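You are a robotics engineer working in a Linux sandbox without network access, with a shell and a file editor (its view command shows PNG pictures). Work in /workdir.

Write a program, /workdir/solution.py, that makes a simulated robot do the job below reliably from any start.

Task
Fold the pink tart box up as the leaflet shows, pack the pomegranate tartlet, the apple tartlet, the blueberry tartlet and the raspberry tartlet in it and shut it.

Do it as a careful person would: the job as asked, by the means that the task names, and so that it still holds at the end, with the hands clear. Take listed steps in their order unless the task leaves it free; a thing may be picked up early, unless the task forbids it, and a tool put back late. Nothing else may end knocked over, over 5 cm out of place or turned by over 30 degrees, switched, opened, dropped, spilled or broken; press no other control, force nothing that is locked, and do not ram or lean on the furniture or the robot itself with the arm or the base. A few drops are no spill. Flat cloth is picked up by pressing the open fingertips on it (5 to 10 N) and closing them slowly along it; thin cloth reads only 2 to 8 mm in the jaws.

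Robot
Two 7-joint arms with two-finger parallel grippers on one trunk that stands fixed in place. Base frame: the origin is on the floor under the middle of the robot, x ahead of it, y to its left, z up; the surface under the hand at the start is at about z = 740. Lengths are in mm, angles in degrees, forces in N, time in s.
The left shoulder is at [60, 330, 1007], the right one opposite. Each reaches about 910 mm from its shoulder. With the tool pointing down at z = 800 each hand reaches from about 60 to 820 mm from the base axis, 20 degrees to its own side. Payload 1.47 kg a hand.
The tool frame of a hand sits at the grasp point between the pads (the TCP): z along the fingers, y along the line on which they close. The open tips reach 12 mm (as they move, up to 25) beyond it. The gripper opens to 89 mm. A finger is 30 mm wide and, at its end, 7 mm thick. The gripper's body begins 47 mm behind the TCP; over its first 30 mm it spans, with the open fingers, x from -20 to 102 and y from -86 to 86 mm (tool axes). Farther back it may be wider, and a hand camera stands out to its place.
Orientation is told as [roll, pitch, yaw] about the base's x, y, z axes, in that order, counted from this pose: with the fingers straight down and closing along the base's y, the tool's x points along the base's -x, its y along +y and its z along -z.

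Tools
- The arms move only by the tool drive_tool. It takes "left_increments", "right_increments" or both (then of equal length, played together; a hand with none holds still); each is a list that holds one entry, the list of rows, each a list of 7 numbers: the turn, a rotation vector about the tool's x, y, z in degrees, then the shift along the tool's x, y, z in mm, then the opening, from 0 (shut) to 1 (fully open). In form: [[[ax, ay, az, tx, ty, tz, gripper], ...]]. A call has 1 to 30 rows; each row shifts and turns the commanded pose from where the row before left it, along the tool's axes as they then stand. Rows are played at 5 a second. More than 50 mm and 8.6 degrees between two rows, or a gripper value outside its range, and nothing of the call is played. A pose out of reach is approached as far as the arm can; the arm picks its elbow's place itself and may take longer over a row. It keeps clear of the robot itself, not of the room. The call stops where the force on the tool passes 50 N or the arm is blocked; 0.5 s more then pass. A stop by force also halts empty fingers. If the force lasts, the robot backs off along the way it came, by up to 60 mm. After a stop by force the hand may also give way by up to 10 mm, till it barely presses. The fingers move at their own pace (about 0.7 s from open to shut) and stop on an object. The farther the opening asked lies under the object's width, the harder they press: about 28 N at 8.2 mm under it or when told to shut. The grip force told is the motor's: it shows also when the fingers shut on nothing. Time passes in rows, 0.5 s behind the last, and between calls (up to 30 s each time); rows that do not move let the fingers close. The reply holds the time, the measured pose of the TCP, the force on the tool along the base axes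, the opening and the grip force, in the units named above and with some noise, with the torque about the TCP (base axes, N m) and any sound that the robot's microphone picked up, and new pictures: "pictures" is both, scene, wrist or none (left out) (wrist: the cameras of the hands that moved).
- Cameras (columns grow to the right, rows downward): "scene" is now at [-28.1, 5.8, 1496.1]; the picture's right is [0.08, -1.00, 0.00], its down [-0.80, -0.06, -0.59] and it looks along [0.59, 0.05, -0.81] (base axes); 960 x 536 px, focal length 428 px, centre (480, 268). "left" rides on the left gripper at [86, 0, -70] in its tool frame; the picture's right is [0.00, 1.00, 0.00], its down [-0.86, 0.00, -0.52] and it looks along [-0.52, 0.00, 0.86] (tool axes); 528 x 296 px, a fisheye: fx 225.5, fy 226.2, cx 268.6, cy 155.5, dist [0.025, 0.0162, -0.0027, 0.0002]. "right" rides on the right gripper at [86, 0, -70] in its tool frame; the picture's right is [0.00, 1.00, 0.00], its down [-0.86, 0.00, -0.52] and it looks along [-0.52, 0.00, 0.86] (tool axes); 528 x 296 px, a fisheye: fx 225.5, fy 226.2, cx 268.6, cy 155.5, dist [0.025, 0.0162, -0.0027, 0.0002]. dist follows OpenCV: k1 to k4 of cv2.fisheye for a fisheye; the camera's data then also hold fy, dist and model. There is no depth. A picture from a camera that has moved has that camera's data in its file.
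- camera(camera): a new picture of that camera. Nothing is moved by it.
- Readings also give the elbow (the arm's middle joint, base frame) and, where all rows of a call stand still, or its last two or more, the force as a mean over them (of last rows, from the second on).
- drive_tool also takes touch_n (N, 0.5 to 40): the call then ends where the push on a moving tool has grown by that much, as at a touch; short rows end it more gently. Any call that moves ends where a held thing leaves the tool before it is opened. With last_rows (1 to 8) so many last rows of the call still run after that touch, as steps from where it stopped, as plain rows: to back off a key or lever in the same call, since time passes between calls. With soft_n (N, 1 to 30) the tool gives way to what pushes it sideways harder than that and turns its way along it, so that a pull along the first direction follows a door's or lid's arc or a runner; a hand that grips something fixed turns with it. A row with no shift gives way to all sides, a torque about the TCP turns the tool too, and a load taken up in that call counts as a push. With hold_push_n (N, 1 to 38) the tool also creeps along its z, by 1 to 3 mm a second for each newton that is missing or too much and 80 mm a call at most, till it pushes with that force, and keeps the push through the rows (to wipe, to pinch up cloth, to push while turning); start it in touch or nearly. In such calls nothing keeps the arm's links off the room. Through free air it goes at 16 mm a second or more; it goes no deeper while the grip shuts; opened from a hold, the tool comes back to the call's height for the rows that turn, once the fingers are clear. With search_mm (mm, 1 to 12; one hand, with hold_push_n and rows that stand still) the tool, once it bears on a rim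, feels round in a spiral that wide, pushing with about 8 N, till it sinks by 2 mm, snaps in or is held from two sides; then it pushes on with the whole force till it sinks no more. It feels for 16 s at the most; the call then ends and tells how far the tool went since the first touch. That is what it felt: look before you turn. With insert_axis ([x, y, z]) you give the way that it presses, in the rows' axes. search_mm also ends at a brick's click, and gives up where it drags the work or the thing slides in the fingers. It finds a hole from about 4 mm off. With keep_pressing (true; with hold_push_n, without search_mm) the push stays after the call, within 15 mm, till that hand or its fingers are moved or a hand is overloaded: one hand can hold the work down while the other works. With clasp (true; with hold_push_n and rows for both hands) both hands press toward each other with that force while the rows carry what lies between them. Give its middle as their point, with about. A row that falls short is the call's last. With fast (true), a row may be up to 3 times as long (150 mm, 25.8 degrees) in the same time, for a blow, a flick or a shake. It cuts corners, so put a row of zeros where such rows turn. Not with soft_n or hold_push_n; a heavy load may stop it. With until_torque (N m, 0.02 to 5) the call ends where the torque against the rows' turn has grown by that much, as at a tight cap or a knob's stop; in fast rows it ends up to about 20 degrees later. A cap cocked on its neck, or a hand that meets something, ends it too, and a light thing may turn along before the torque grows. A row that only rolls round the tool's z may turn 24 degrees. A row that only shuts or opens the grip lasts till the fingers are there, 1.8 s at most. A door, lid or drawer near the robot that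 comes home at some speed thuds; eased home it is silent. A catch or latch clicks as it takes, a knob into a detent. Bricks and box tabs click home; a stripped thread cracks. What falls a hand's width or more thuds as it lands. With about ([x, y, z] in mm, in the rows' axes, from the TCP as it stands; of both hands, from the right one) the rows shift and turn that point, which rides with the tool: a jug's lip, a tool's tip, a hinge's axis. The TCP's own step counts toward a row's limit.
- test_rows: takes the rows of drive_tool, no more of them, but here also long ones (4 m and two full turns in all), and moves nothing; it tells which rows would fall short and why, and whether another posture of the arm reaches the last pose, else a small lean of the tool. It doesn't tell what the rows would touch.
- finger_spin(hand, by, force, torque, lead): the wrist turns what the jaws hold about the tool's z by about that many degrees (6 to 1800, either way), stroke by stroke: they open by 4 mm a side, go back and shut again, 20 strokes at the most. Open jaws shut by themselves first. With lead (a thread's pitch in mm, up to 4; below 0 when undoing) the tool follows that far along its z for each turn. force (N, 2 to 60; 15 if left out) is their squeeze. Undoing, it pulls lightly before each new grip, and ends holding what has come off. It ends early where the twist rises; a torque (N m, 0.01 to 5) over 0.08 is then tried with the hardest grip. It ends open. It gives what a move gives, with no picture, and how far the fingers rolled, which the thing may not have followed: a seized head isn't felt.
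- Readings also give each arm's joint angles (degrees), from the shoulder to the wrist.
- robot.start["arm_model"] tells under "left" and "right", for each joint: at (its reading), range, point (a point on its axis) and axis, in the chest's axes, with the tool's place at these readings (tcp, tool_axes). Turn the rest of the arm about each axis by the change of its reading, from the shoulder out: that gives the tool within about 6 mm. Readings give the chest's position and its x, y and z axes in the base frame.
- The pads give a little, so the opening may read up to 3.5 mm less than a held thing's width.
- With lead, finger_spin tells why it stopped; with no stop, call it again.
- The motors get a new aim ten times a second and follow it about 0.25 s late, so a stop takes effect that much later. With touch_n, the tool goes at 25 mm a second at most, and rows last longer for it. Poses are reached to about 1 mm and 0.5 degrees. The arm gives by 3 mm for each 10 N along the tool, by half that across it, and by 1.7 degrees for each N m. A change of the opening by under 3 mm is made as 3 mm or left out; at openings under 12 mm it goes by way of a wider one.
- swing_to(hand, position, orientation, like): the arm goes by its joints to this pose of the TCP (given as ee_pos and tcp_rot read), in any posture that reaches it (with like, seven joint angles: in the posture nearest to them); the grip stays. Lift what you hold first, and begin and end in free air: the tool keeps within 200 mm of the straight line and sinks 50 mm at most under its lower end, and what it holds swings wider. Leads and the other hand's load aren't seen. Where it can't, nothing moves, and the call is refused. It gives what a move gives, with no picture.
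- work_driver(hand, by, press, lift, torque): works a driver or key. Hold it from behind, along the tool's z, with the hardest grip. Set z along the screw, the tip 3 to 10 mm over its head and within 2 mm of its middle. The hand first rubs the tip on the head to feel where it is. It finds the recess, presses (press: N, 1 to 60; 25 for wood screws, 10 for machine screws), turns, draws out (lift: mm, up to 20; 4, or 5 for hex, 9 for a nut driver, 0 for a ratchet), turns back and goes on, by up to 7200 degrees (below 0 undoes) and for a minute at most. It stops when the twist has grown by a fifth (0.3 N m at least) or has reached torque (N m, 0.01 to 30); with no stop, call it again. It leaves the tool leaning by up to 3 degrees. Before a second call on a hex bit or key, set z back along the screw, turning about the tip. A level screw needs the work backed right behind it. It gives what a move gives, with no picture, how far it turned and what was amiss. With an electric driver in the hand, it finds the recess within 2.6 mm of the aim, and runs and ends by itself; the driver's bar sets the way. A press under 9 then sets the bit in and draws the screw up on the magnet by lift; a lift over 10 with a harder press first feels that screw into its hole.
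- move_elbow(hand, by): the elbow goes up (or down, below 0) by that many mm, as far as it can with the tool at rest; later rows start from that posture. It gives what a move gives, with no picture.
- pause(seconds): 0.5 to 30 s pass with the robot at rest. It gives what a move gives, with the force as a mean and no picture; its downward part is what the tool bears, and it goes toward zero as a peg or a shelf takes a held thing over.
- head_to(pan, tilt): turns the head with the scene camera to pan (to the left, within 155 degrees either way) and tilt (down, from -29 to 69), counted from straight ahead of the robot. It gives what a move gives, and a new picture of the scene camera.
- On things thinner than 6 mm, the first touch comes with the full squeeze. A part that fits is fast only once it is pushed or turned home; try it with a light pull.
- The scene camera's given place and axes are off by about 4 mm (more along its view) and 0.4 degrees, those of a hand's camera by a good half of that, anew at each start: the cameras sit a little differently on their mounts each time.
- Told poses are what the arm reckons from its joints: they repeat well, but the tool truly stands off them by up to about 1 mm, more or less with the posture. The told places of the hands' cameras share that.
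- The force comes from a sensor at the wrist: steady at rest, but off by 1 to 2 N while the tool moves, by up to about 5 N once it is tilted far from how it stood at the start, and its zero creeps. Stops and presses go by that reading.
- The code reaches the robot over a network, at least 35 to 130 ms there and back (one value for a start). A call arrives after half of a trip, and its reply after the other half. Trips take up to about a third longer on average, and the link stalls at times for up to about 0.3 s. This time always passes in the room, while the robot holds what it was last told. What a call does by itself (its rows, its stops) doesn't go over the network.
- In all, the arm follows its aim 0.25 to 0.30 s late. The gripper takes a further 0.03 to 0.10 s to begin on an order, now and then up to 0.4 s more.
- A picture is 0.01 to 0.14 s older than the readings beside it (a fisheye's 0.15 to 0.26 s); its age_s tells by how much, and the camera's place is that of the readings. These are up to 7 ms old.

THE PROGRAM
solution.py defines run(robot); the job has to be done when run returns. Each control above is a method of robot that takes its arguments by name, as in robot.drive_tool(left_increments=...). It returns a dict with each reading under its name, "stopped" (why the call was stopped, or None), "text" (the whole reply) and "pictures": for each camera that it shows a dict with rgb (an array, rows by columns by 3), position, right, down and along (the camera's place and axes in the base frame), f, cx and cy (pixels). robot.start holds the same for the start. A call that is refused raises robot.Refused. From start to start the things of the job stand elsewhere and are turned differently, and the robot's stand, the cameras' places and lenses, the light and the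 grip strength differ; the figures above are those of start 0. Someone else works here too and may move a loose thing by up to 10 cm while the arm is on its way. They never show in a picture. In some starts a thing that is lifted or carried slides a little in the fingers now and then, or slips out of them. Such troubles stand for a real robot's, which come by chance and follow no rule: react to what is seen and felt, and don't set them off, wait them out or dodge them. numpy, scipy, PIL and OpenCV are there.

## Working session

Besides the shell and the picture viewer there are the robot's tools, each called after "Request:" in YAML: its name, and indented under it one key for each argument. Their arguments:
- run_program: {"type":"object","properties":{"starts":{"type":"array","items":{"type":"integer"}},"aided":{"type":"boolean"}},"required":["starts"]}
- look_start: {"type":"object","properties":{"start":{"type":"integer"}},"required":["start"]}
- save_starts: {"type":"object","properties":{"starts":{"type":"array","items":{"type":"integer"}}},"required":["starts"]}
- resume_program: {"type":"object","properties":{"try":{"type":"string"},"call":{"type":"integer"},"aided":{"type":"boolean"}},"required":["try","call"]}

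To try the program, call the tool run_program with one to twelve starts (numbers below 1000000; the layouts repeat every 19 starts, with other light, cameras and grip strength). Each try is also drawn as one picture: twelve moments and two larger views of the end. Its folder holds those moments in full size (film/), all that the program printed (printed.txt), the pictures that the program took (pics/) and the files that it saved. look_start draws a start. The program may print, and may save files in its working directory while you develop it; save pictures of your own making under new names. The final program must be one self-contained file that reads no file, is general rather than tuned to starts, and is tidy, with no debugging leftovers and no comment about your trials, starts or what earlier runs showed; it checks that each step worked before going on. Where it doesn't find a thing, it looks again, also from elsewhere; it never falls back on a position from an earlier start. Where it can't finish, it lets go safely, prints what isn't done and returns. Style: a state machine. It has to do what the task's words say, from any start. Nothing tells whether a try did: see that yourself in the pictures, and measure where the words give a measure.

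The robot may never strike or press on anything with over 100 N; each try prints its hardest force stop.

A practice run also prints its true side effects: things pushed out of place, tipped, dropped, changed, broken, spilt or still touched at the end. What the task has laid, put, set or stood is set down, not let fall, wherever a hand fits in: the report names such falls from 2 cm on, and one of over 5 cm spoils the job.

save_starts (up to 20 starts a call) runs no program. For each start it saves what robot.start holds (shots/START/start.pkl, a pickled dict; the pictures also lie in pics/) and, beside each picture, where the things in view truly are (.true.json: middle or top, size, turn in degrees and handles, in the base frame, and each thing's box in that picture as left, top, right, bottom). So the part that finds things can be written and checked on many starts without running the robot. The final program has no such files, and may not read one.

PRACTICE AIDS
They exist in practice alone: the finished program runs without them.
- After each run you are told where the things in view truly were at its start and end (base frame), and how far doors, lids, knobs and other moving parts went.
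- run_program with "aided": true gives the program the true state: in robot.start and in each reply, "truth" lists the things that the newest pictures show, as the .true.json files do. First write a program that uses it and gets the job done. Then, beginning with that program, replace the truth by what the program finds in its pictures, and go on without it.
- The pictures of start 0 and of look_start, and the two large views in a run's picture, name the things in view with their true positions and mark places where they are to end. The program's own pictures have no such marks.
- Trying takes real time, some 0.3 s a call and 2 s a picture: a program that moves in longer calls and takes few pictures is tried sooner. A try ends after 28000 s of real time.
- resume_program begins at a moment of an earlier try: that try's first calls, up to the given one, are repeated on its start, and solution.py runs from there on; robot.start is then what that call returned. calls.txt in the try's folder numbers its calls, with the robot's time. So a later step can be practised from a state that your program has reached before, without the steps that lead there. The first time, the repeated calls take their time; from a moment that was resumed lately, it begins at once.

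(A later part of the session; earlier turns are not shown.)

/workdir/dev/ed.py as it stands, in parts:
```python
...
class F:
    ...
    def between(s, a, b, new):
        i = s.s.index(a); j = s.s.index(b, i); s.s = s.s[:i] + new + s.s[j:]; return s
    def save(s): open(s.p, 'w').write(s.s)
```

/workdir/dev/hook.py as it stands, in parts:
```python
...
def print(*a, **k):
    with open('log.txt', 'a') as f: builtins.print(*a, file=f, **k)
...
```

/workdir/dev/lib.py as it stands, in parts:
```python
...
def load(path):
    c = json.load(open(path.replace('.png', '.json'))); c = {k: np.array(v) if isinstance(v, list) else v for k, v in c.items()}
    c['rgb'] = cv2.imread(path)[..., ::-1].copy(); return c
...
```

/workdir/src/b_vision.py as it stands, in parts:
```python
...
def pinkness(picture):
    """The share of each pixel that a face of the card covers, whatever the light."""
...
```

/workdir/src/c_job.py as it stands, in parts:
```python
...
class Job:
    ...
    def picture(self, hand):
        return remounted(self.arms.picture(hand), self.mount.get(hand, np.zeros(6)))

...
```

```bash
cd /workdir && cat dev/tm.py dev/tt.py dev/vh.py dev/vt1.py dev/tb.py dev/mock.sh; ls dev; nproc
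```

```text
exec(open('/workdir/dev/vh.py').read())
from multiprocessing import Pool
src=open('/workdir/src/b_vision.py').read(); src=src[src.index('def mount_error'):src.index('def find_table')]
exec(src.replace("    if np.linalg.norm(values[:3]) > 12","    return values,[round(float(m),3) for m in map(Match.mismatch, matches, drawings(values))],[int(d[m.near].sum()) for m,d in zip(matches,drawings(values))]\n    if np.linalg.norm(values[:3]) > 12"))
def one(d):
    run=d.split('/')[-1]; s=run[4:]
    for k in looks(run,'mount')[:2]:
        P=[unpack(p) for p in k['pictures']]; v,m,a=mount_error(P,Frame(*k['before'])); s+=f'  {np.linalg.norm(v[:3]):.1f} {m} {min(a)}'
    return s
if __name__=='__main__':
    print(*Pool(6).map(one,sorted(glob.glob('/workdir/runs/03[345]*'))),sep='\n')
    k=looks('035_start177','mount')[0]; P=[unpack(p) for p in k['pictures']]; v,m,a=mount_error(P,Frame(*k['before'])); print(v)
    F=dict.fromkeys(PANELS,0.)
    sheet([overlay(remounted(p,v[:6]),Frame(*v[6:]),F,1) for p in P]+[np.uint8(255*pinkness(p)*unhidden(p)) for p in P],3)
exec(open('/workdir/dev/vh.py').read())
src=open('/workdir/src/b_vision.py').read(); src=src[src.index('def find_tartlets'):].replace("        if doubt < 0.7 and","        if view.seen[patch][rim].mean() > 0.99: ALL.append((doubt,name,top,peak,floor))\n        if doubt < 0.7 and").replace("        cv2.circle(score","        peak=score.max()\n        cv2.circle(score").replace('> 0.11','> 0.07'); exec(src)
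np.set_printoptions(precision=2)
D=pickle.load(open('/tmp/tds.pkl','rb')); good={n:[] for n in TARTLETS}; bad=[]; miss=[]; ims=[]
def crop(p,c):
    v=TopView(p,Frame(*c[:2]),(-45,-45),(45,45),1.5,height=28); return cv2.resize(np.uint8(np.clip(v.rgb*1.3,0,255)),None,fx=2,fy=2)
for k in D:
    p=unpack(k['picture']); ALL=[]; find_tartlets(p,k['centre'],k['reach']); hit=set()
    for d,n,top,peak,floor in ALL:
        near=[m for m,t in k['truth'].items() if np.linalg.norm((top-t['centre'])[:2])<12]
        if near==[n]: good[n].append((d,peak,*(top-k['truth'][n]['centre'])[:2],floor-(k['truth'][n]['centre'][2]>758)*8)); hit.add(n)
        else:
            bad.append((round(d,2),round(float(peak),2),n,near,k['run'][4:],k['call'])); 
            if d<0.9: ims.append(crop(p,top))
    for n,t in k['truth'].items():
        c=vec(*t['centre']); ray=c-p['position']; d=np.linalg.norm(ray); el=np.degrees(np.arcsin(-ray[2]/d))
        v=TopView(p,Frame(*c[:2]),(-27,-27),(28,28),1.5,height=28)
        if n not in hit and v.seen.mean()>0.99 and np.abs(c-k['centre'])[:2].max()<k['reach'] and el>45: miss.append((n,k['run'][4:],k['call'],round(d),round(el))); ims.append(crop(p,c))
for n,g in good.items():
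    g=np.array(g); print(n,len(g),'doubt',np.percentile(g[:,0],[50,95,100]),'peak',np.percentile(g[:,1],[0,5,50]),'err',np.percentile(np.abs(g[:,2:4]).max(1),[50,95,100]),'floor wrong',(g[:,4]!=0).sum())
print(len(bad),sorted(bad)[:14]); print(len(miss),miss[:14])
if ims: sheet(ims[:40],10)
"""offline harness for looks.pkl"""
import pickle, glob, sys, time
exec(open('/workdir/src/a_base.py').read()); exec(open('/workdir/src/b_vision.py').read())
np.set_printoptions(precision=1, suppress=True, linewidth=220)
def abbr(n): return ''.join(w[0] for w in n.split()).upper() if ' ' in n else n
def unpack(p): return dict(p, rgb=cv2.imdecode(p['rgb'], cv2.IMREAD_COLOR), hands=[Aim(*h) for h in p['hands']])
def looks(run, kind='box'):
    out = []
    for d in sorted(glob.glob(f'/workdir/runs/{run}*')):
        with open(d + '/looks.pkl', 'rb') as f:
            while True:
                try: k = pickle.load(f)
                except EOFError: break
                k['run'] = d.split('/')[-1]
                if k['kind'] == kind: out.append(k)
    return out
def get(run, call): return next(k for k in looks(run) if k['call'] == call)
def overlay(pic, box, folds, scale=2, colour=(0, 255, 0)):
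    im = cv2.resize(np.ascontiguousarray(pic['rgb']), None, fx=scale, fy=scale, interpolation=cv2.INTER_CUBIC)
    for plate in box_plates(folds):
        u, v = project(pic, box.point(plate[1])).T
        cv2.polylines(im, [np.int32(16 * ((np.c_[u, v] + .5) * scale - .5))], True, colour, 1, cv2.LINE_AA, 4)
    return im
def truth(k):
    b = k['box']; return Frame(*b['centre'][:2], b['yaw']), {**k['before'][1], **k['expected'], **k['folds']}
def sheet(ims, cols, name='/workdir/v/a.png'):
    h = max(i.shape[0] for i in ims); w = max(i.shape[1] for i in ims)
    S = np.zeros((h * -(-len(ims) // cols), w * cols, 3), np.uint8)
    for n, i in enumerate(ims):
        if i.ndim == 2: i = np.dstack([i] * 3)
        S[n // cols * h:n // cols * h + i.shape[0], n % cols * w:n % cols * w + i.shape[1]] = i
    cv2.imwrite(name, S[..., ::-1])
import re
def hand_of(p): return (LEFT, RIGHT)[int(np.argmin([np.linalg.norm(h.position - p['position']) for h in p['hands']]))]
def unmount(p, e):
    A = np.array([p[a] for a in ('right', 'down', 'along')], float).T @ Rotation.from_rotvec(e[3:], degrees=True).as_matrix().T
    return dict(p, position=p['position'] - A @ e[:3], right=A[:, 0], down=A[:, 1], along=A[:, 2])
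def recalibrated(run, kind='box', verbose=True):
    """looks of one run, with the mount estimated anew by the present code"""
    old = [np.array(eval(m)) for m in re.findall(r'mount (\[.*\])', open(f'/workdir/runs/{run}/log.txt').read())]
    M, out = {}, []
    for k, o in zip(looks(run, 'mount')[-2:], old[-2:]):
        P = [unpack(p) for p in k['pictures']]; n = mount_error(P, Frame(*k['before'])); M[hand_of(P[0])] = o, n
        if verbose: print(run, hand_of(P[0]), 'old', o.tolist(), 'new', np.round(n, 2).tolist())
    for k in looks(run, kind)[2 if kind == 'box' else 0:]:
        p = unpack(k['picture']); o, n = M[hand_of(p)]; k['p'] = dict(remounted(unmount(p, o), n), tartlets=k.get('things', ())); out.append(k)
    return out
def evaluate(run, sel=slice(None), quiet=False):
    E = []
    for k in recalibrated(run)[sel]:
        if not k['box']: continue
        ex = {n: v for n, v in k['expected'].items() if not ('back ear' in n and hand_of(k['p']) == RIGHT)}
        if len(ex) > 8: ex = {}
        f = find_box(k['p'], Frame(*k['before'][0]), {**k['before'][1], **{n: v for n, v in k['expected'].items() if n not in ex}}, ex)
        e = np.r_[f.box.origin[:2] - k['box']['centre'][:2], f.box.yaw - k['box']['yaw']]; E.append(e)
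        s = ' '.join(f"{abbr(n)}={f.folds[n]:.0f}" + (f"/{k['folds'][n]:.0f}" if n in k['folds'] else '') for n in ex)
        bad = np.abs(e).max() > 2.5 or any(abs(f.folds[n] - k['folds'][n]) > 4 for n in ex if n in k['folds']) or f.mismatch > 0.06
        if bad or not quiet: print(k['call'], hand_of(k['p'])[0], e, f'{f.mismatch:.3f}', s)
    E = np.array(E); print(run, 'mean', E.mean(0), 'sd', E.std(0), 'max', np.abs(E).max(0))
exec(open('/workdir/dev/vh.py').read()); import json
flat = dict.fromkeys(PANELS, 0.0)
for l in map(int, sys.argv[1:]):
    st = pickle.load(open(f'/workdir/shots/{l}/start.pkl', 'rb')); T = {t['name']: t for c in ('left', 'right', 'scene') for t in json.load(open(f'/workdir/shots/{l}/pics/000_{c}.true.json'))['things']}
    A = Arms(type('R', (), dict(start=st))); p = st['pictures']['scene']; p = dict(p, position=vec(*p['position']), hands=list(A.aim.values()))
    t = time.time(); f = fit_box(p, search_box(p, Frame(450, 0), flat, 350, 50), flat); b = T['pink tart box']; bd = find_board(p, f.box)
    print(l, np.r_[f.box.origin[:2] - b['centre'][:2], f.box.yaw - b['yaw']], f'{f.mismatch:.3f}', bd if bd is None else (bd - np.mean([T[k + ' tartlet']['centre'] for k in TARTLETS], 0))[:2], find_table(p, f.box.origin[:2] - (160, 270), 200), f'{time.time() - t:.1f}s')
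exec(open('/workdir/dev/vh.py').read())
from multiprocessing import Pool
def one(d):
    run=d.split('/')[-1]; S=[]
    with open(d+'/states.pkl','rb') as f:
        while True:
            try: S.append(pickle.load(f))
            except EOFError: break
    out=[]; ims=[]
    for k in looks(run,'tartlets'):
        nxt=[s for s in S if s[1]>=k['call']][0]; v=nxt[2]
        if nxt[0] not in('pack',) or v['box'] is None: continue
        box=Frame(*v['box'])
        if np.linalg.norm((k['centre']-box.origin)[:2])>1: continue
        p=dict(unpack(k['picture']),tartlets=list(v['tartlets'].values()))
        f=fit_box(p,box,v['folds']); g=find_box(p,Frame(*(box.origin[:2]+(50,-60)),8),v['folds'],{})
        out.append(f"{np.r_[(f.box.origin-box.origin)[:2],f.box.yaw-box.yaw]}m{f.mismatch*100:.0f}/{np.linalg.norm(g.box.origin-box.origin):.0f}")
        ims.append(overlay(p,f.box,f.folds,1))
    return run,out,ims
if __name__=='__main__':
    R=Pool(6).map(one,sorted(glob.glob('/workdir/runs/034*')))
    for run,out,_ in R: print(run,*out)
    sheet(R[0][2]+R[5][2][:2],3)
#!/bin/bash
cd /workdir; mkdir -p /tmp/mock; cat src/*.py dev/hook.py dev/aid.py dev/mockaid.py > /tmp/mock/solution.py
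for l in ${@:-$(seq 0 18)}; do OMP_NUM_THREADS=1 python3 dev/mock.py $l > /tmp/mock/out 2>&1 || { tail -4 /tmp/mock/out; exit; }
sed 's/The box is folded, packed and shut.//' /tmp/mock/out | tr -d "'" | sed 's/start_sidesR: \[0.0, [0-9., ]*\]//' | cut -c1-240; done
aid.py
b_vision_old.py
e1.py
e10.py
e11.py
e12.py
e13.py
e14.py
e15.py
e16.py
e2.py
e3.py
e4.py
e5.py
e6.py
e7.py
e8.py
e9.py
ed.py
hook.py
lib.py
mk.sh
mock.py
mock.sh
mockaid.py
p.sh
p1.py
probe_lib.py
s.sh
sheet.py
sk.py
stress.py
stub.py
t.sh
t1.py
t2.py
t3.py
t4.py
t5.py
t6.py
t7.py
tb.py
tc.py
tc2.py
tc3.py
tds.py
tm.py
tt.py
tv.py
tw.py
vh.py
vt1.py
vt2.py
x1.py
2
```

```bash
cd /workdir && grep -v '^  #' runs/035_start176/log.txt | cut -c1-200 | head -40; grep '^  #' runs/035_start176/log.txt | tail -14 | cut -c1-330
```

```text
!! PLAN boxA roll
== survey t0 #0
   corner [ 186.5 -202.5]
== calibrate t8 #3
   box [334.9  88.3] 3.0 m1 err [-3.1  1.3] -0.0 tilt 0
   mount [-0.52, -1.42, -0.75, 0.13, 0.03, 0.02]
   corner [ 206.5 -196.5]
== calibrate t19 #9
   box [337.6  86.7] 2.7 m1 err [-0.4 -0.3] -0.3 tilt 0
   mount [-0.55, 0.77, -2.45, -0.01, -0.08, -0.03]
   corner [ 206.5 -198.5]
== calibrate t33 #17
== find_row t33 #17
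   tartlets p[569.5 183.    8. ]e[-0.5  1. ] b[569.5   0.6   8. ]e[0.5 2.6] r[568.  -92.1   8. ]e[-0.   1.9] a[569.5  91.8   8. ]e[-0.5  1.8] missing []
== place_blank t41 #21
   box [337.8  87.2] 2.7 m1 err [-0.2  0.2] -0.3 tilt 0
== place_blank t59 #31
   box [352.4 -61. ] 1.2 m1 err [-0.6 -1. ] 0.2 tilt 0
== place_blank t73 #41
   box [351.  -85.7] 0.4 m1 err [-1.  -0.7] 0.4 tilt 0
== start_sides t74 #43
   box [351.1 -85.7] 0.4 m1 err [-0.9 -0.7] 0.4 tilt 0
   box [351.5 -86.3] 0.7 m2 err [-0.5 -1.3] 0.7 tilt 0
start_sides: right hand out of reach, approached as far as the arm can: row 2 (row 2: the arm would meet the robot's body; short by 5.0 mm and 0.0 degrees)
== recover t91 #54
recovering: right hand out of reach, approached as far as the arm can: row 1 (row 1: the arm would meet the robot's body; short by 18.0 mm and 0.0 degrees)
recovering: right hand out of reach, approached as far as the arm can: row 1 (row 1: the arm would meet the robot's body; short by 18.0 mm and 0.0 degrees)
recovering: right hand out of reach, approached as far as the arm can: row 1 (row 1: the arm would meet the robot's body; short by 18.0 mm and 0.0 degrees)
recovering: right hand out of reach, approached as far as the arm can: row 1 (row 1: the arm would meet the robot's body; short by 18.0 mm and 0.0 degrees)
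Not done: stopped at "start sides"; packed: nothing.
END {'NW': 0.0, 'FW': 0.0, 'lid': -0.0, 'flap': 0.0, 'back': 0.0, 'front': -0.0, 'top': 0.0, 'inner': -0.0, 'NS': 0.0, 'FS': 0.0, 'NBE': 0.0, 'FBE': 0.0, 'NFE': 0.0, 'FFE': 0.0}
  #47 t79 drive L [ 0.6 24.8  5.9] F[-0.1  0.1  0.7] o0.0/16.8 e1265
  #48 t81 drive L [ 0.6 25.5  3.1] F[-4.5  4.8 29.9] o0.0/16.3 e1264
  #49 t82 drive R [  29.5 -170.4  147.2] F[ 0.7  0.7 -0.5] o0.0/18.7 e1267
  #51 t84 drive R [  27.9 -169.9  146.7] F[ 0.5  0.4 -0.4] o18.0/0.2 e1266
  #52 t87 swing R [ -60.  -200.3  130.2] F[ 0.6  2.2 -1.2] o18.0/0.0 e1255 j[-29, 24, -16, 142, 47, 105, -84]
  #53 t90 drive R [-117.8 -167.1    0.9] F[ 1.3  2.7 -1.7] o18.0/0.0 e1144
  #54 t91 drive R [-117.1 -144.1    2. ] F[ 1.1  2.8 -1.4] o18.0/0.1 e1066 j[-118, 70, 36, 152, -8, 56, -52] right hand out of reach, approached as far as the arm can: row 2 (row 2: the arm would meet the robot's body; short by 5.0 mm and 0.0 degrees)
  #55 t93 drive R [-117.8 -146.8    2.1] F[ 1.2  3.  -1.3] o52.8/0.0 e1066
  #56 t94 drive R [-117.8 -146.8    2.1] F[ 1.2  2.8 -1.4] o52.8/0.1 e1066 j[-118, 70, 36, 152, -8, 56, -52] right hand out of reach, approached as far as the arm can: row 1 (row 1: the arm would meet the robot's body; short by 18.0 mm and 0.0 degrees)
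  #57 t96 drive R [-117.4 -149.5    2. ] F[ 1.2  2.8 -1.4] o62.0/0.1 e1066
  #58 t97 drive R [-117.4 -149.5    2. ] F[ 1.1  2.7 -1.4] o62.0/0.0 e1066 j[-118, 70, 36, 152, -7, 56, -52] right hand out of reach, approached as far as the arm can: row 1 (row 1: the arm would meet the robot's body; short by 18.0 mm and 0.0 degrees)
  #59 t98 drive R [-117.4 -149.5    2. ] F[ 1.3  2.8 -1.6] o62.0/0.0 e1066 j[-118, 70, 36, 152, -7, 56, -52] right hand out of reach, approached as far as the arm can: row 1 (row 1: the arm would meet the robot's body; short by 18.0 mm and 0.0 degrees)
  #60 t98 drive R [-117.4 -149.5    2. ] F[ 1.2  2.7 -1.7] o62.0/0.0 e1066 j[-118, 70, 36, 152, -7, 56, -52] right hand out of reach, approached as far as the arm can: row 1 (row 1: the arm would meet the robot's body; short by 18.0 mm and 0.0 degrees)
  #61 t99 drive R [-117.4 -149.5    2. ] F[ 1.   2.8 -1.6] o62.0/0.0 e1066 j[-118, 70, 36, 152, -7, 56, -52] right hand out of reach, approached as far as the arm can: row 1 (row 1: the arm would meet the robot's body; short by 18.0 mm and 0.0 degrees)
```

```bash
cd /workdir && python3 - <<'E'
import re
from dev.ed import F
F('src/b_vision.py').between('def balanced', 'def pinkness', '''def tint(rgb):
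    """How far a colour lies toward pink."""
    return rgb @ np.float32([1, -1.8, 0.8])


def balanced(picture):
    """The picture with its colour cast taken out, judged from the grey things in it."""
    rgb = np.float32(picture['rgb']) + 2
    light = rgb.sum(axis=2)
    plain = rgb[(light > 100) & (rgb.max(axis=2) < 1.3 * rgb.min(axis=2)) & (tint(rgb) < 0.065 * light)]
    return dict(picture, rgb=rgb / np.median(plain / plain[:, 1:2], axis=0) if len(plain) else rgb)


''').between('def pinkness', 'def draw_box', '''def pinkness(picture):
    """The share of each pixel that a face of the card covers, whatever the light."""
    rgb = balanced(picture)['rgb']
    pink, light, warmth = tint(rgb), rgb.sum(axis=2), rgb[..., 0] / rgb[..., 1]
    hue = cv2.blur(pink / (light + 25), (3, 3))
    card = (hue > 0.07) & (warmth > 1.2) & (warmth < 2.6)
    level = np.median(hue[card]) if card.any() else 1.0
    core = cv2.erode(np.float32(card & (hue > 0.65 * level)), np.ones((3, 3)))
    weight = cv2.GaussianBlur(core, (0, 0), 1.5) + 1e-3
    nearby = (cv2.GaussianBlur(core * pink, (0, 0), 1.5) + 1e-3 * 255) / weight
    return np.clip(np.where(core > 0, 1.3 * pink / light / level, 1.1 * pink / nearby - 0.05), 0, 1)


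''').save()
E
(time python3 dev/tm.py) 2>&1 | cut -c1-150; python3 dev/vt1.py $(seq 0 18)
```

```text
start135  2.7 [0.012, 0.007, 0.01] 39844  2.5 [0.013, 0.007, 0.011] 39735
start136  4.8 [0.012, 0.007, 0.008] 37765  5.6 [0.012, 0.009, 0.01] 37077
start137  6.1 [0.012, 0.006, 0.011] 42306  3.0 [0.011, 0.006, 0.01] 43568
start138  3.9 [0.013, 0.006, 0.012] 39042  1.9 [0.014, 0.008, 0.014] 38493
start139  3.3 [0.012, 0.007, 0.01] 39647  1.8 [0.012, 0.006, 0.011] 39159
start140  4.7 [0.016, 0.007, 0.006] 45566  1.8 [0.016, 0.007, 0.007] 45646
start141  2.9 [0.01, 0.006, 0.008] 42207  2.9 [0.011, 0.007, 0.008] 41216
start142  2.0 [0.013, 0.005, 0.008] 46241  3.6 [0.014, 0.005, 0.008] 45697
start144  2.7 [0.007, 0.006, 0.006] 36707  1.2 [0.007, 0.007, 0.006] 36587
start145  2.4 [0.006, 0.005, 0.006] 40684  1.9 [0.006, 0.005, 0.006] 41126
start146  4.1 [0.009, 0.006, 0.006] 39486  4.2 [0.009, 0.006, 0.007] 38709
start147  3.4 [0.006, 0.007, 0.007] 38749  1.4 [0.006, 0.006, 0.007] 38735
start152  2.9 [0.01, 0.005, 0.007] 44217  1.1 [0.009, 0.006, 0.007] 44852
start153  2.9 [0.009, 0.005, 0.009] 45093  3.6 [0.01, 0.005, 0.01] 45003
start154  5.0 [0.012, 0.007, 0.01] 40413  3.5 [0.013, 0.007, 0.011] 39922
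start156  3.1 [0.01, 0.006, 0.009] 43567  7.7 [0.011, 0.006, 0.011] 42534
start157  3.6 [0.011, 0.006, 0.011] 38818  5.3 [0.013, 0.006, 0.01] 39297
start158  1.4 [0.012, 0.006, 0.011] 39072  1.7 [0.012, 0.006, 0.011] 39035
start162  1.9 [0.005, 0.007, 0.007] 38413  4.1 [0.005, 0.006, 0.006] 38225
start163  3.7 [0.008, 0.008, 0.007] 36564  1.8 [0.007, 0.007, 0.007] 36761
start167  5.7 [0.01, 0.006, 0.008] 44871  3.7 [0.012, 0.01, 0.009] 43975
start168  4.8 [0.009, 0.006, 0.009] 38360  3.5 [0.008, 0.006, 0.008] 38572
start169  3.0 [0.008, 0.006, 0.006] 37826  3.3 [0.008, 0.006, 0.008] 37876
start170  2.8 [0.009, 0.007, 0.008] 38894  2.8 [0.007, 0.006, 0.007] 38472
start171  1.7 [0.01, 0.006, 0.007] 44290  2.3 [0.008, 0.006, 0.007] 44378
start172  3.2 [0.009, 0.005, 0.009] 44917  3.2 [0.009, 0.006, 0.009] 44952
start173  3.0 [0.01, 0.006, 0.01] 39289  0.6 [0.011, 0.006, 0.01] 39562
start175  3.3 [0.011, 0.006, 0.011] 42889  1.6 [0.01, 0.006, 0.009] 43233
start176  1.7 [0.01, 0.005, 0.01] 38186  2.7 [0.009, 0.005, 0.009] 37725
start177  1.8 [0.011, 0.006, 0.009] 39204  1.5 [0.011, 0.005, 0.01] 39148
start181  5.8 [0.005, 0.007, 0.007] 39307  1.9 [0.005, 0.007, 0.007] 38648
start182  2.6 [0.007, 0.007, 0.006] 36195  2.7 [0.007, 0.007, 0.006] 36693
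start186  2.5 [0.008, 0.008, 0.008] 43762  1.3 [0.009, 0.007, 0.008] 43436
start187  2.6 [0.014, 0.007, 0.013] 37985  1.7 [0.013, 0.007, 0.012] 38195
start188  1.6 [0.009, 0.006, 0.007] 37636  1.3 [0.009, 0.007, 0.007] 37782
start189  5.1 [0.007, 0.006, 0.008] 38849  6.6 [0.007, 0.008, 0.007] 37624
[  0.4  -1.8   0.2   0.2   0.2   0.1 426.9   1.4  17. ]

real	0m38.706s
user	1m14.055s
sys	0m1.944s
0 [ 1.3 -0.6 -0.1] 0.009 [-5.2 -4.1] [ 294.3 -350.6] 1.1s
1 [ 0.2 -6.9 -0. ] 0.012 [-3.3 -0.9] [ 292.2 -307.9] 1.0s
2 [ 0.6 -1.8  0.4] 0.007 [ -8.9 -19.3] [ 293.6 -302.8] 1.1s
3 [ 1.5  0.6 -0.4] 0.015 [-0.5 -8.2] [ 294.5 -352.4] 1.1s
4 [7.3 6.2 0.5] 0.009 [-0.7  8.2] [ 299.3 -244.8] 1.1s
5 [-5.   0.3 -0.6] 0.008 [-12.2  -0.7] [ 191.  -198.7] 1.4s
6 [7.8 2.8 0.5] 0.013 [9.1 4.8] [ 252.8 -298.2] 1.3s
7 [ 1.6  6.6 -0.1] 0.014 [1.1 7.9] [ 196.6 -394.4] 1.3s
8 [ 2.2 -3.9  0.5] 0.008 [-1.8 21.1] [ 297.2 -354.9] 1.3s
9 [7.1 0.4 0.1] 0.014 [7.1 2.4] [ 251.1 -301.6] 1.4s
10 [ 6.2 -0.9  0.2] 0.007 [  8.5 -68.9] [ 347.2 -252.9] 1.5s
11 [0.7 3.5 0.3] 0.010 [-7.5  2.5] [ 307.7 -247.5] 1.6s
12 [ 4.6  5.1 -0. ] 0.006 [-1.4  3.1] [ 199.6 -394.9] 1.2s
13 [-2.2 -2.8  0.3] 0.007 [ -4.4 -73.8] [ 289.8 -304.8] 1.3s
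14 [-3.2 -2.8  0.3] 0.007 [-5.7 -2.1] [ 289.8 -354.8] 1.5s
15 [ 4.   0.1 -0.3] 0.014 [4.2 2.1] [ 201.  -198.9] 1.6s
16 [6.8 0.3 0.7] 0.008 [2.8 4.3] [ 250.8 -251.7] 1.6s
17 [-7.6 -3.5  0.3] 0.010 [-9.6 -2.5] [ 197.4 -355.5] 1.6s
18 [ 2.5 -2.5 -0.4] 0.013 [-0.3 -9.5] [ 197.5 -408.5] 1.4s
```

```bash
cd /workdir && python3 - <<'E'
import json,pickle,numpy as np
for l in range(19):
    T = {t['name']: t for c in ('left', 'right', 'scene') for t in json.load(open(f'/workdir/shots/{l}/pics/000_{c}.true.json'))['things']}
    if l==0: print(list(T)); print([ (k,{a:b for a,b in v.items() if a in('centre','size','yaw')}) for k,v in T.items() if 'pink' not in k])
    c=np.array([T[k+' tartlet']['centre'] for k in ('pomegranate','apple','blueberry','raspberry')])
    print(l, np.round(T['pink tart box']['centre'][:2]), round(T['pink tart box']['yaw']), 'tart x', c[:,0].round().tolist(), 'y', c[:,1].min().round(), c[:,1].max().round())
E
for d in runs/03[345]*; do echo -n "${d#runs/} L$(( ${d##*start} % 19 )) "; grep -m3 corner $d/log.txt | tail -1 | tr -d '\n'; grep -A1 -m1 '== start_sides' $d/log.txt | tail -1 | cut -c1-28; done | sort -k2 -V
```

```text
['pink tart box', 'pomegranate tartlet', 'pink tart box inside', 'apple tartlet', 'blueberry tartlet', 'raspberry tartlet', 'pink tart box left lid wing', 'pink tart box lid', 'pink tart box lid flap', 'pink tart box back wall', 'pink tart box left back ear', 'lolly stick', 'pink tart box front wall', 'pink tart box wall top', 'pink tart box left front ear', 'pink tart box right lid wing']
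[('pomegranate tartlet', {'centre': [685.0, 151.0, 761.0], 'size': [54.0, 54.0, 27.0], 'yaw': -86.0}), ('apple tartlet', {'centre': [692.0, 59.0, 761.0], 'size': [54.0, 54.0, 27.0], 'yaw': -46.0}), ('blueberry tartlet', {'centre': [699.0, -32.0, 761.0], 'size': [54.0, 54.0, 27.0], 'yaw': -6.0}), ('raspberry tartlet', {'centre': [706.0, -124.0, 761.0], 'size': [54.0, 54.0, 27.0], 'yaw': 34.0}), ('lolly stick', {'centre': [570.0, 360.0, 795.0], 'size': [18.0, 18.0, 102.0], 'yaw': -90.0})]
0 [473. -86.] -3 tart x [685.0, 692.0, 699.0, 706.0] y -124.0 151.0
1 [458. -23.] -7 tart x [687.0, 683.0, 680.0, 676.0] y -115.0 161.0
2 [455. -11.] 14 tart x [688.0, 683.0, 678.0, 673.0] y -207.0 68.0
3 [475. -59.] 24 tart x [678.0, 685.0, 693.0, 700.0] y -268.0 7.0
4 [450.  39.] 2 tart x [692.0, 691.0, 689.0, 688.0] y 3.0 279.0
5 [338.  87.] 3 tart x [570.0, 570.0, 569.0, 568.0] y -94.0 182.0
6 [427.  -1.] 17 tart x [642.0, 644.0, 647.0, 650.0] y -197.0 79.0
7 [ 409. -185.] -5 tart x [598.0, 592.0, 587.0, 581.0] y -284.0 -9.0
8 [439. -79.] 7 tart x [702.0, 703.0, 703.0, 704.0] y -158.0 118.0
9 [436.  30.] -11 tart x [655.0, 650.0, 646.0, 641.0] y -154.0 122.0
10 [529. -48.] 20 tart x [737.0, 744.0, 750.0, 756.0] y -66.0 210.0
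11 [453. -51.] 30 tart x [679.0, 683.0, 687.0, 692.0] y -12.0 264.0
12 [ 363. -140.] 0 tart x [599.0, 598.0, 596.0, 595.0] y -276.0 0.0
13 [440. -36.] 17 tart x [687.0, 684.0, 681.0, 677.0] y -191.0 85.0
14 [ 477. -178.] 18 tart x [677.0, 684.0, 691.0, 698.0] y -216.0 59.0
15 [397. -37.] -1 tart x [595.0, 591.0, 587.0, 582.0] y 11.0 287.0
16 [402.  68.] 19 tart x [631.0, 630.0, 630.0, 629.0] y -142.0 134.0
17 [ 345. -110.] 7 tart x [600.0, 602.0, 604.0, 606.0] y -225.0 51.0
18 [ 391. -182.] 17 tart x [597.0, 597.0, 598.0, 599.0] y -41.0 235.0
034_start152 L0    corner [ 303.9 -351.8]  #42 t71 drive L [-38.9  59
035_start171 L0    corner [ 305.9 -351.8]  #42 t68 drive L [-38.3  59
035_start172 L1    corner [ 305.3 -300.1]  #41 t67 drive L [-38.7  59
034_start153 L1    corner [ 306.3 -300.8]  #41 t69 drive L [-39.2  59
033_start135 L2    corner [ 303.3 -298.6]  #44 t76 drive L [-39.   61
035_start173 L2    corner [ 304.3 -301.7]  #54 t90 drive L [-38.6  59
034_start154 L2    corner [ 305.7 -300.5]  #44 t73 drive L [-38.7  61
033_start136 L3    corner [ 306.2 -351.3]  #44 t76 drive L [-38.6  62
033_start137 L4    corner [ 305.9 -252.2]  #41 t68 drive L [-39.2  60
035_start175 L4    corner [ 306.2 -249. ]  #41 t71 drive L [-37.8  60
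034_start156 L4    corner [ 306.2 -250.8]  #41 t67 drive L [-38.6  60
033_start138 L5    corner [ 203.6 -196.7]  #44 t76 drive L [ 23.8  60
035_start176 L5    corner [ 206.5 -198.5]  #44 t76 drive L [ 31.2  60
034_start157 L5    corner [ 206.  -198.8]  #44 t76 drive L [ 10.2  59
034_start158 L6    corner [ 254.8 -299.6]  #44 t75 drive L [-39.   60
033_start139 L6    corner [ 255.4 -302.7]  #44 t72 drive L [-38.8  60
035_start177 L6    corner [ 265.5 -298. ]035_start181 L10    corner [ 354.6 -248.7]  #41 t66 drive L [-38.7  60
033_start140 L7    corner [ 206.5 -400.3]  #44 t80 drive L [ -2.7  59
033_start141 L8    corner [ 306.  -348.5]  #44 t78 drive L [-37.7  60
033_start142 L9    corner [ 257.1 -299. ]  #53 t91 drive L [-38.8  60
034_start162 L10    corner [ 355.9 -248.9]  #41 t66 drive L [-38.6  62
033_start144 L11    corner [ 305.9 -248.5]  #77 t109 drive L [-39.5  6
034_start163 L11    corner [ 306.4 -251.1]034_start167 L15    corner [ 204.3 -198.3]  #41 t64 drive L [-17.8  60
035_start182 L11    corner [ 307.1 -250.7]  #59 t88 drive L [-38.6  62
033_start145 L12    corner [ 207.4 -399.8]  #44 t78 drive L [-10.   59
033_start146 L13    corner [ 305.8 -299.5]  #44 t78 drive L [-38.4  61
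033_start147 L14    corner [ 305.2 -348.9]  #44 t75 drive L [-39.3  61
035_start186 L15    corner [ 205.6 -198.2]  #41 t62 drive L [  0.8  60
034_start168 L16    corner [ 255.4 -250.2]  #44 t77 drive L [-38.9  62
035_start187 L16    corner [ 256.  -251.1]  #53 t86 drive L [-38.2  59
034_start169 L17    corner [ 203.3 -349.1]  #44 t75 drive L [-14.8  60
035_start188 L17    corner [ 204.9 -349.9]  #44 t75 drive L [-21.6  60
034_start170 L18    corner [ 203.1 -401.3]  #44 t79 drive L [-11.8  59
035_start189 L18    corner [ 206.4 -400. ]  #44 t77 drive L [-17.3  60
```

```bash
cd /workdir && for r in 033_start138 034_start157 033_start140 035_start186 034_start169 034_start170 034_start152; do echo $r; grep -A16 -m1 '== start_sides' runs/$r/log.txt | grep -E 'box|swing|drive R' | tail -7 | cut -c1-140; done; cat dev/mock.py | head -80
```

```text
033_start138
  #53 t89 drive R [-116.3 -166.6    0.9] F[-0.8  0.7  0.8] o18.0/0.0 e1164
  #54 t91 drive R [-116.1 -126.4    1.6] F[-0.6  0.9  0.9] o10.1/0.1 e1164
  #55 t98 drive R [-102.7 -169.3   35.4] F[-1.2  0.7  0.5] o18.0/0.1 e1217
  #56 t100 drive R [-100.  -176.1   85.6] F[-0.4  0.7  0.5] o18.0/0.1 e1237
  #57 t102 drive R [ 116.8 -167.5    2.9] F[-1.   0.2  0.8] o18.0/0.0 e1122
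  #58 t104 drive R [ 116.8 -126.2    3.5] F[-1.1  0.3  0.7] o7.9/0.1 e1129
  #59 t112 drive R [ 102.7 -168.5   36.2] F[-1.1  0.6  1. ] o17.6/0.1 e1154
034_start157
  #53 t88 drive R [-116.9 -166.8    1.5] F[ 0.2  0.3 -0.3] o18.0/0.0 e1165
  #54 t90 drive R [-116.9 -126.4    1.7] F[ 0.1  0.3 -0.4] o10.0/0.0 e1165
  #55 t97 drive R [-102.6 -169.2   35.2] F[ 0.1  0.6 -0.3] o18.0/0.0 e1218
  #56 t99 drive R [-100.  -176.6   85.5] F[ 0.1  0.4 -0.4] o18.0/0.0 e1237
  #57 t101 drive R [ 116.7 -167.8    2.3] F[-0.1  0.3 -0.4] o18.0/0.2 e1117
  #58 t103 drive R [ 116.3 -126.7    1.7] F[ 0.1  0.4 -0.5] o10.0/0.0 e1123
  #59 t110 drive R [ 103.  -168.8   35.5] F[-0.1  0.3 -0.4] o18.0/0.1 e1149
033_start140
  #53 t94 drive R [-117.  -166.6    1.2] F[0.3 0.  0.5] o18.0/0.1 e1128
  #54 t97 drive R [-117.2 -126.3    1.4] F[0.5 0.1 0.3] o8.0/0.1 e1142
  #55 t104 drive R [-102.6 -169.1   35.4] F[0.3 0.3 0.1] o18.0/0.0 e1166
  #56 t105 drive R [-100.  -176.1   85.8] F[0.4 0.3 0. ] o18.0/0.0 e1177
  #57 t108 drive R [ 116.5 -166.5    2.8] F[0.2 0.  0.3] o18.0/0.1 e1030
  #58 t110 drive R [ 116.6 -125.5    3. ] F[ 0.5 -0.3  0.1] o9.6/0.0 e1056
  #59 t117 drive R [ 102.2 -168.    35.9] F[ 0.2 -0.1  0.1] o18.4/0.1 e1066
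035_start186
  #50 t76 drive R [-117.5 -165.5    2.1] F[ 0.4 -0.1 -0.1] o17.9/0.1 e1165
  #51 t78 drive R [-116.5 -124.9    2.1] F[-0.  -0.2 -0.3] o10.1/0.0 e1165
  #52 t84 drive R [-103.1 -168.3   35.6] F[0.1 0.1 0.5] o17.6/0.1 e1218
  #53 t86 drive R [-100.2 -175.1   85.9] F[ 0.1 -0.2  0.1] o17.6/0.0 e1233
  #54 t89 drive R [ 115.8 -167.4    1.8] F[0.1 0.1 0.3] o17.6/0.1 e1113
  #55 t91 drive R [ 115.3 -126.4    1.9] F[ 0.   0.1 -0.1] o9.8/0.1 e1120
  #56 t98 drive R [ 102.  -168.1   34.8] F[-0.5  0.1 -0.8] o17.9/0.0 e1143
034_start169
  #53 t88 drive R [-116.7 -166.3    0.9] F[-0.  -0.4 -0.2] o17.9/0.0 e1142
  #54 t90 drive R [-116.6 -125.3    1.8] F[-0.  -0.1 -0.5] o10.0/0.0 e1153
  #55 t97 drive R [-103.2 -168.6   35.2] F[ 0.2 -0.3 -0.1] o17.9/0.1 e1183
  #56 t99 drive R [ -99.9 -175.5   85.8] F[-0.3 -0.2 -0.2] o17.9/0.1 e1193
  #57 t101 drive R [ 117.1 -166.4    2.2] F[0.3 0.2 0. ] o17.9/0.0 e1050
  #58 t103 drive R [ 116.8 -125.7    2.6] F[-0.  -0.3 -0.3] o8.1/0.0 e1071
  #59 t110 drive R [ 102.8 -168.4   35.2] F[-0.2 -0.5 -0.2] o17.6/0.0 e1085
034_start170
  #53 t93 drive R [-117.6 -166.     1.2] F[-0.1 -0.5  0.8] o18.0/0.1 e1125
  #54 t95 drive R [-117.6 -125.8    1.5] F[-0.1 -0.4  0.5] o8.0/0.1 e1140
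  #55 t102 drive R [-103.6 -168.5   35.1] F[-0.3 -0.5  0.3] o18.4/0.1 e1163
  #56 t104 drive R [-100.2 -175.3   85.7] F[-0.2 -0.5  0.7] o18.4/0.0 e1171
  #57 t106 drive R [ 116.1 -166.6    2. ] F[-0.3 -0.5  0.3] o18.4/0.1 e1016
  #58 t108 drive R [ 115.8 -125.8    2.4] F[-0.4 -0.6  0.5] o8.4/0.1 e1046
  #59 t115 drive R [ 102.  -168.    35.3] F[-0.5 -0.6  0.7] o18.0/0.0 e1055
034_start152
  #51 t86 drive R [-116.3 -167.4    2.1] F[0.5 0.  0.5] o18.0/0.0 e1142
  #52 t88 drive R [-116.6 -126.3    2.1] F[ 0.3 -0.3 -0.1] o7.9/0.0 e1152
  #53 t95 drive R [-102.  -169.1   35.7] F[ 0.7 -0.2  0.3] o18.5/0.0 e1180
  #54 t97 drive R [ -99.9 -176.7   86. ] F[-0.   0.1  0.1] o18.5/0.1 e1188
  #55 t99 drive R [ 116.4 -167.4    2.7] F[ 0.3 -0.3  0.7] o18.5/0.1 e1029
  #56 t101 drive R [ 116.5 -126.7    2.7] F[0.4 0.  0.3] o8.4/0.0 e1051
  #57 t108 drive R [ 102.7 -169.    35.7] F[ 0.3 -0.4  0.6] o17.6/0.0 e1065
"""Kinematic stand-in for the robot: catches Python errors and checks reach. usage: mock.py layout"""
import sys, os, pickle, json, runpy, numpy as np
sys.path.insert(0, '/workdir/dev'); import lib
from scipy.spatial.transform import Rotation as Rot
class Robot:
    class Refused(Exception): pass
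    def __init__(s, layout):
        s.start = pickle.load(open(f'/workdir/shots/{layout}/start.pkl', 'rb')); T = {}
        for c in ('scene', 'left', 'right'):
            for t in json.load(open(f'/workdir/shots/{layout}/pics/000_{c}.true.json'))['things']: T[t['name']] = t
        s.start['truth'] = list(T.values()); s.t = 0.; s.n = 0
        s.K = {h: lib.Kin(s.start, h) for h in ('left', 'right')}
        s.q = {h: np.array(s.start[h + '_joint angles']) for h in s.K}; s.o = {h: 88.9 for h in s.K}
        s.P = {h: (np.array(s.start[h + '_ee_pos']), lib.rpy(*s.start[h + '_tcp_rot'])) for h in s.K}; s.tag = ''; s.ext = {}; s.ik = True
    def reply(s):
        r = {k: v for k, v in s.start.items() if k not in ('pictures', 'truth', 'arm_model')}; r.update(clock=s.t, text='heard: click', pictures={}, stopped=None); s.n += 1
        for h in s.K: r.update({h + '_ee_pos': s.P[h][0].tolist(), h + '_tcp_rot': lib.to_rpy(s.P[h][1]).tolist(), h + '_opening': s.o[h], h + '_joint angles': s.q[h].tolist(), h + '_finger_force': 3.})
        return r
    def solve(s, h, seed=None):
        if not s.ik: return
        s.q[h], e = s.K[h].ik(*s.P[h], s.q[h] if seed is None else seed, n=20 if seed is None else 80)
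        q = s.q[h]; w = s.K[h].fk(q)[2][5]; d = np.linalg.norm(w - s.K[h].pt[1])
        x = s.ext.setdefault((s.tag, h), [0, 0, 0, 0]); x[:] = max(x[0], e), max(x[1], d), max(x[2], q[3]), max(x[3], abs(q[6]))
    def drive_tool(s, left_increments=None, right_increments=None, pictures=None, **kw):
        n = set()
        for h, rows in (('left', left_increments), ('right', right_increments)):
            if rows is None: continue
            json.dumps(rows); json.dumps(kw); n.add(len(rows[0])); assert 1 <= len(rows[0]) <= 30
            for k, r in enumerate(rows[0]):
                assert np.linalg.norm(r[:3]) <= 8.6 and np.linalg.norm(r[3:6]) <= 50 and 0 <= r[6] <= 1, r
                p, R = s.P[h]; s.P[h] = p + R @ np.array(r[3:6]), R @ Rot.from_rotvec(np.radians(r[:3])).as_matrix(); s.o[h] = r[6] * 88.9
                if np.abs(r[:6]).max() > 1e-6 and (k % 2 or k == len(rows[0]) - 1): s.solve(h)
        assert len(n) == 1; s.t += .2 * n.pop() + .6
        return s.reply()
    def swing_to(s, hand, position, orientation, like):
        json.dumps([position, orientation, like]); s.P[hand] = np.array(position), lib.rpy(*orientation); s.solve(hand, like); s.t += 4; return s.reply()
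    def move_elbow(s, hand, by): json.dumps(by); return s.reply()
    def pause(s, seconds): assert .5 <= seconds <= 30; s.t += seconds; return s.reply()
    def head_to(s, pan, tilt): json.dumps([pan, tilt]); return dict(s.reply(), pictures={'scene': s.start['pictures']['scene']})
    def camera(s, camera):
        c = dict(s.start['pictures'][camera])
        if camera != 'scene':
            p, R = s.P[camera]; A = R @ lib.CAM_AXES; c.update(position=p + R @ lib.CAM_POS, right=A[:, 0], down=A[:, 1], along=A[:, 2])
        return dict(pictures={camera: c}, text='', stopped=None, truth=s.start['truth'])
if __name__ == '__main__':
    d = '/tmp/mock/' + sys.argv[1]; os.makedirs(d, exist_ok=True); os.chdir(d); open('log.txt', 'w')
    r = Robot(int(sys.argv[1])); runpy.run_path('/tmp/mock/solution.py')['run'](r); print(sys.argv[1], 'ok', round(r.t), r.n, {k[0] + k[1][0].upper(): np.round(v, 2).tolist() for k, v in r.ext.items() if v[0] > .01 or v[1] > 725 or v[2] > 174 or v[3] > 150}, open('log.txt').read().splitlines()[-2])
```

```bash
cd /workdir; python3 -c "
import pickle
s=pickle.load(open('shots/5/start.pkl','rb')); m=s['arm_model']['right']
print(m)"
```

```text
{'at': [42.51, -8.12, -13.49, 115.66, -1.96, 72.23, -150.19], 'range': [[-175.0, 175.0], [-116.0, 118.0], [-175.0, 175.0], [-3.0, 181.0], [-175.0, 175.0], [-95.0, 178.0], [-175.0, 175.0]], 'point': [[60.0, -330.0, 0.0], [60.0, -330.0, 0.0], [29.5, -358.0, 290.1], [75.0, -332.8, 297.3], [380.0, -161.5, 266.6], [380.0, -161.5, 266.6], [446.0, -123.7, 169.7]], 'axis': [[0.0, 0.0, 1.0], [-0.6758, 0.7371, 0.0], [-0.1041, -0.0954, 0.99], [-0.487, 0.8728, 0.0329], [0.8268, 0.4728, -0.3048], [-0.4963, 0.8681, 0.0003], [0.0002, 0.0005, -1.0]], 'slides': [False, False, False, False, False, False, False], 'tcp': [446.1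, -123.7, 19.9], 'tool_axes': [[-1.0, 0.0009, -0.0002], [0.0009, 1.0, 0.0005], [0.0002, 0.0005, -1.0]]}
```

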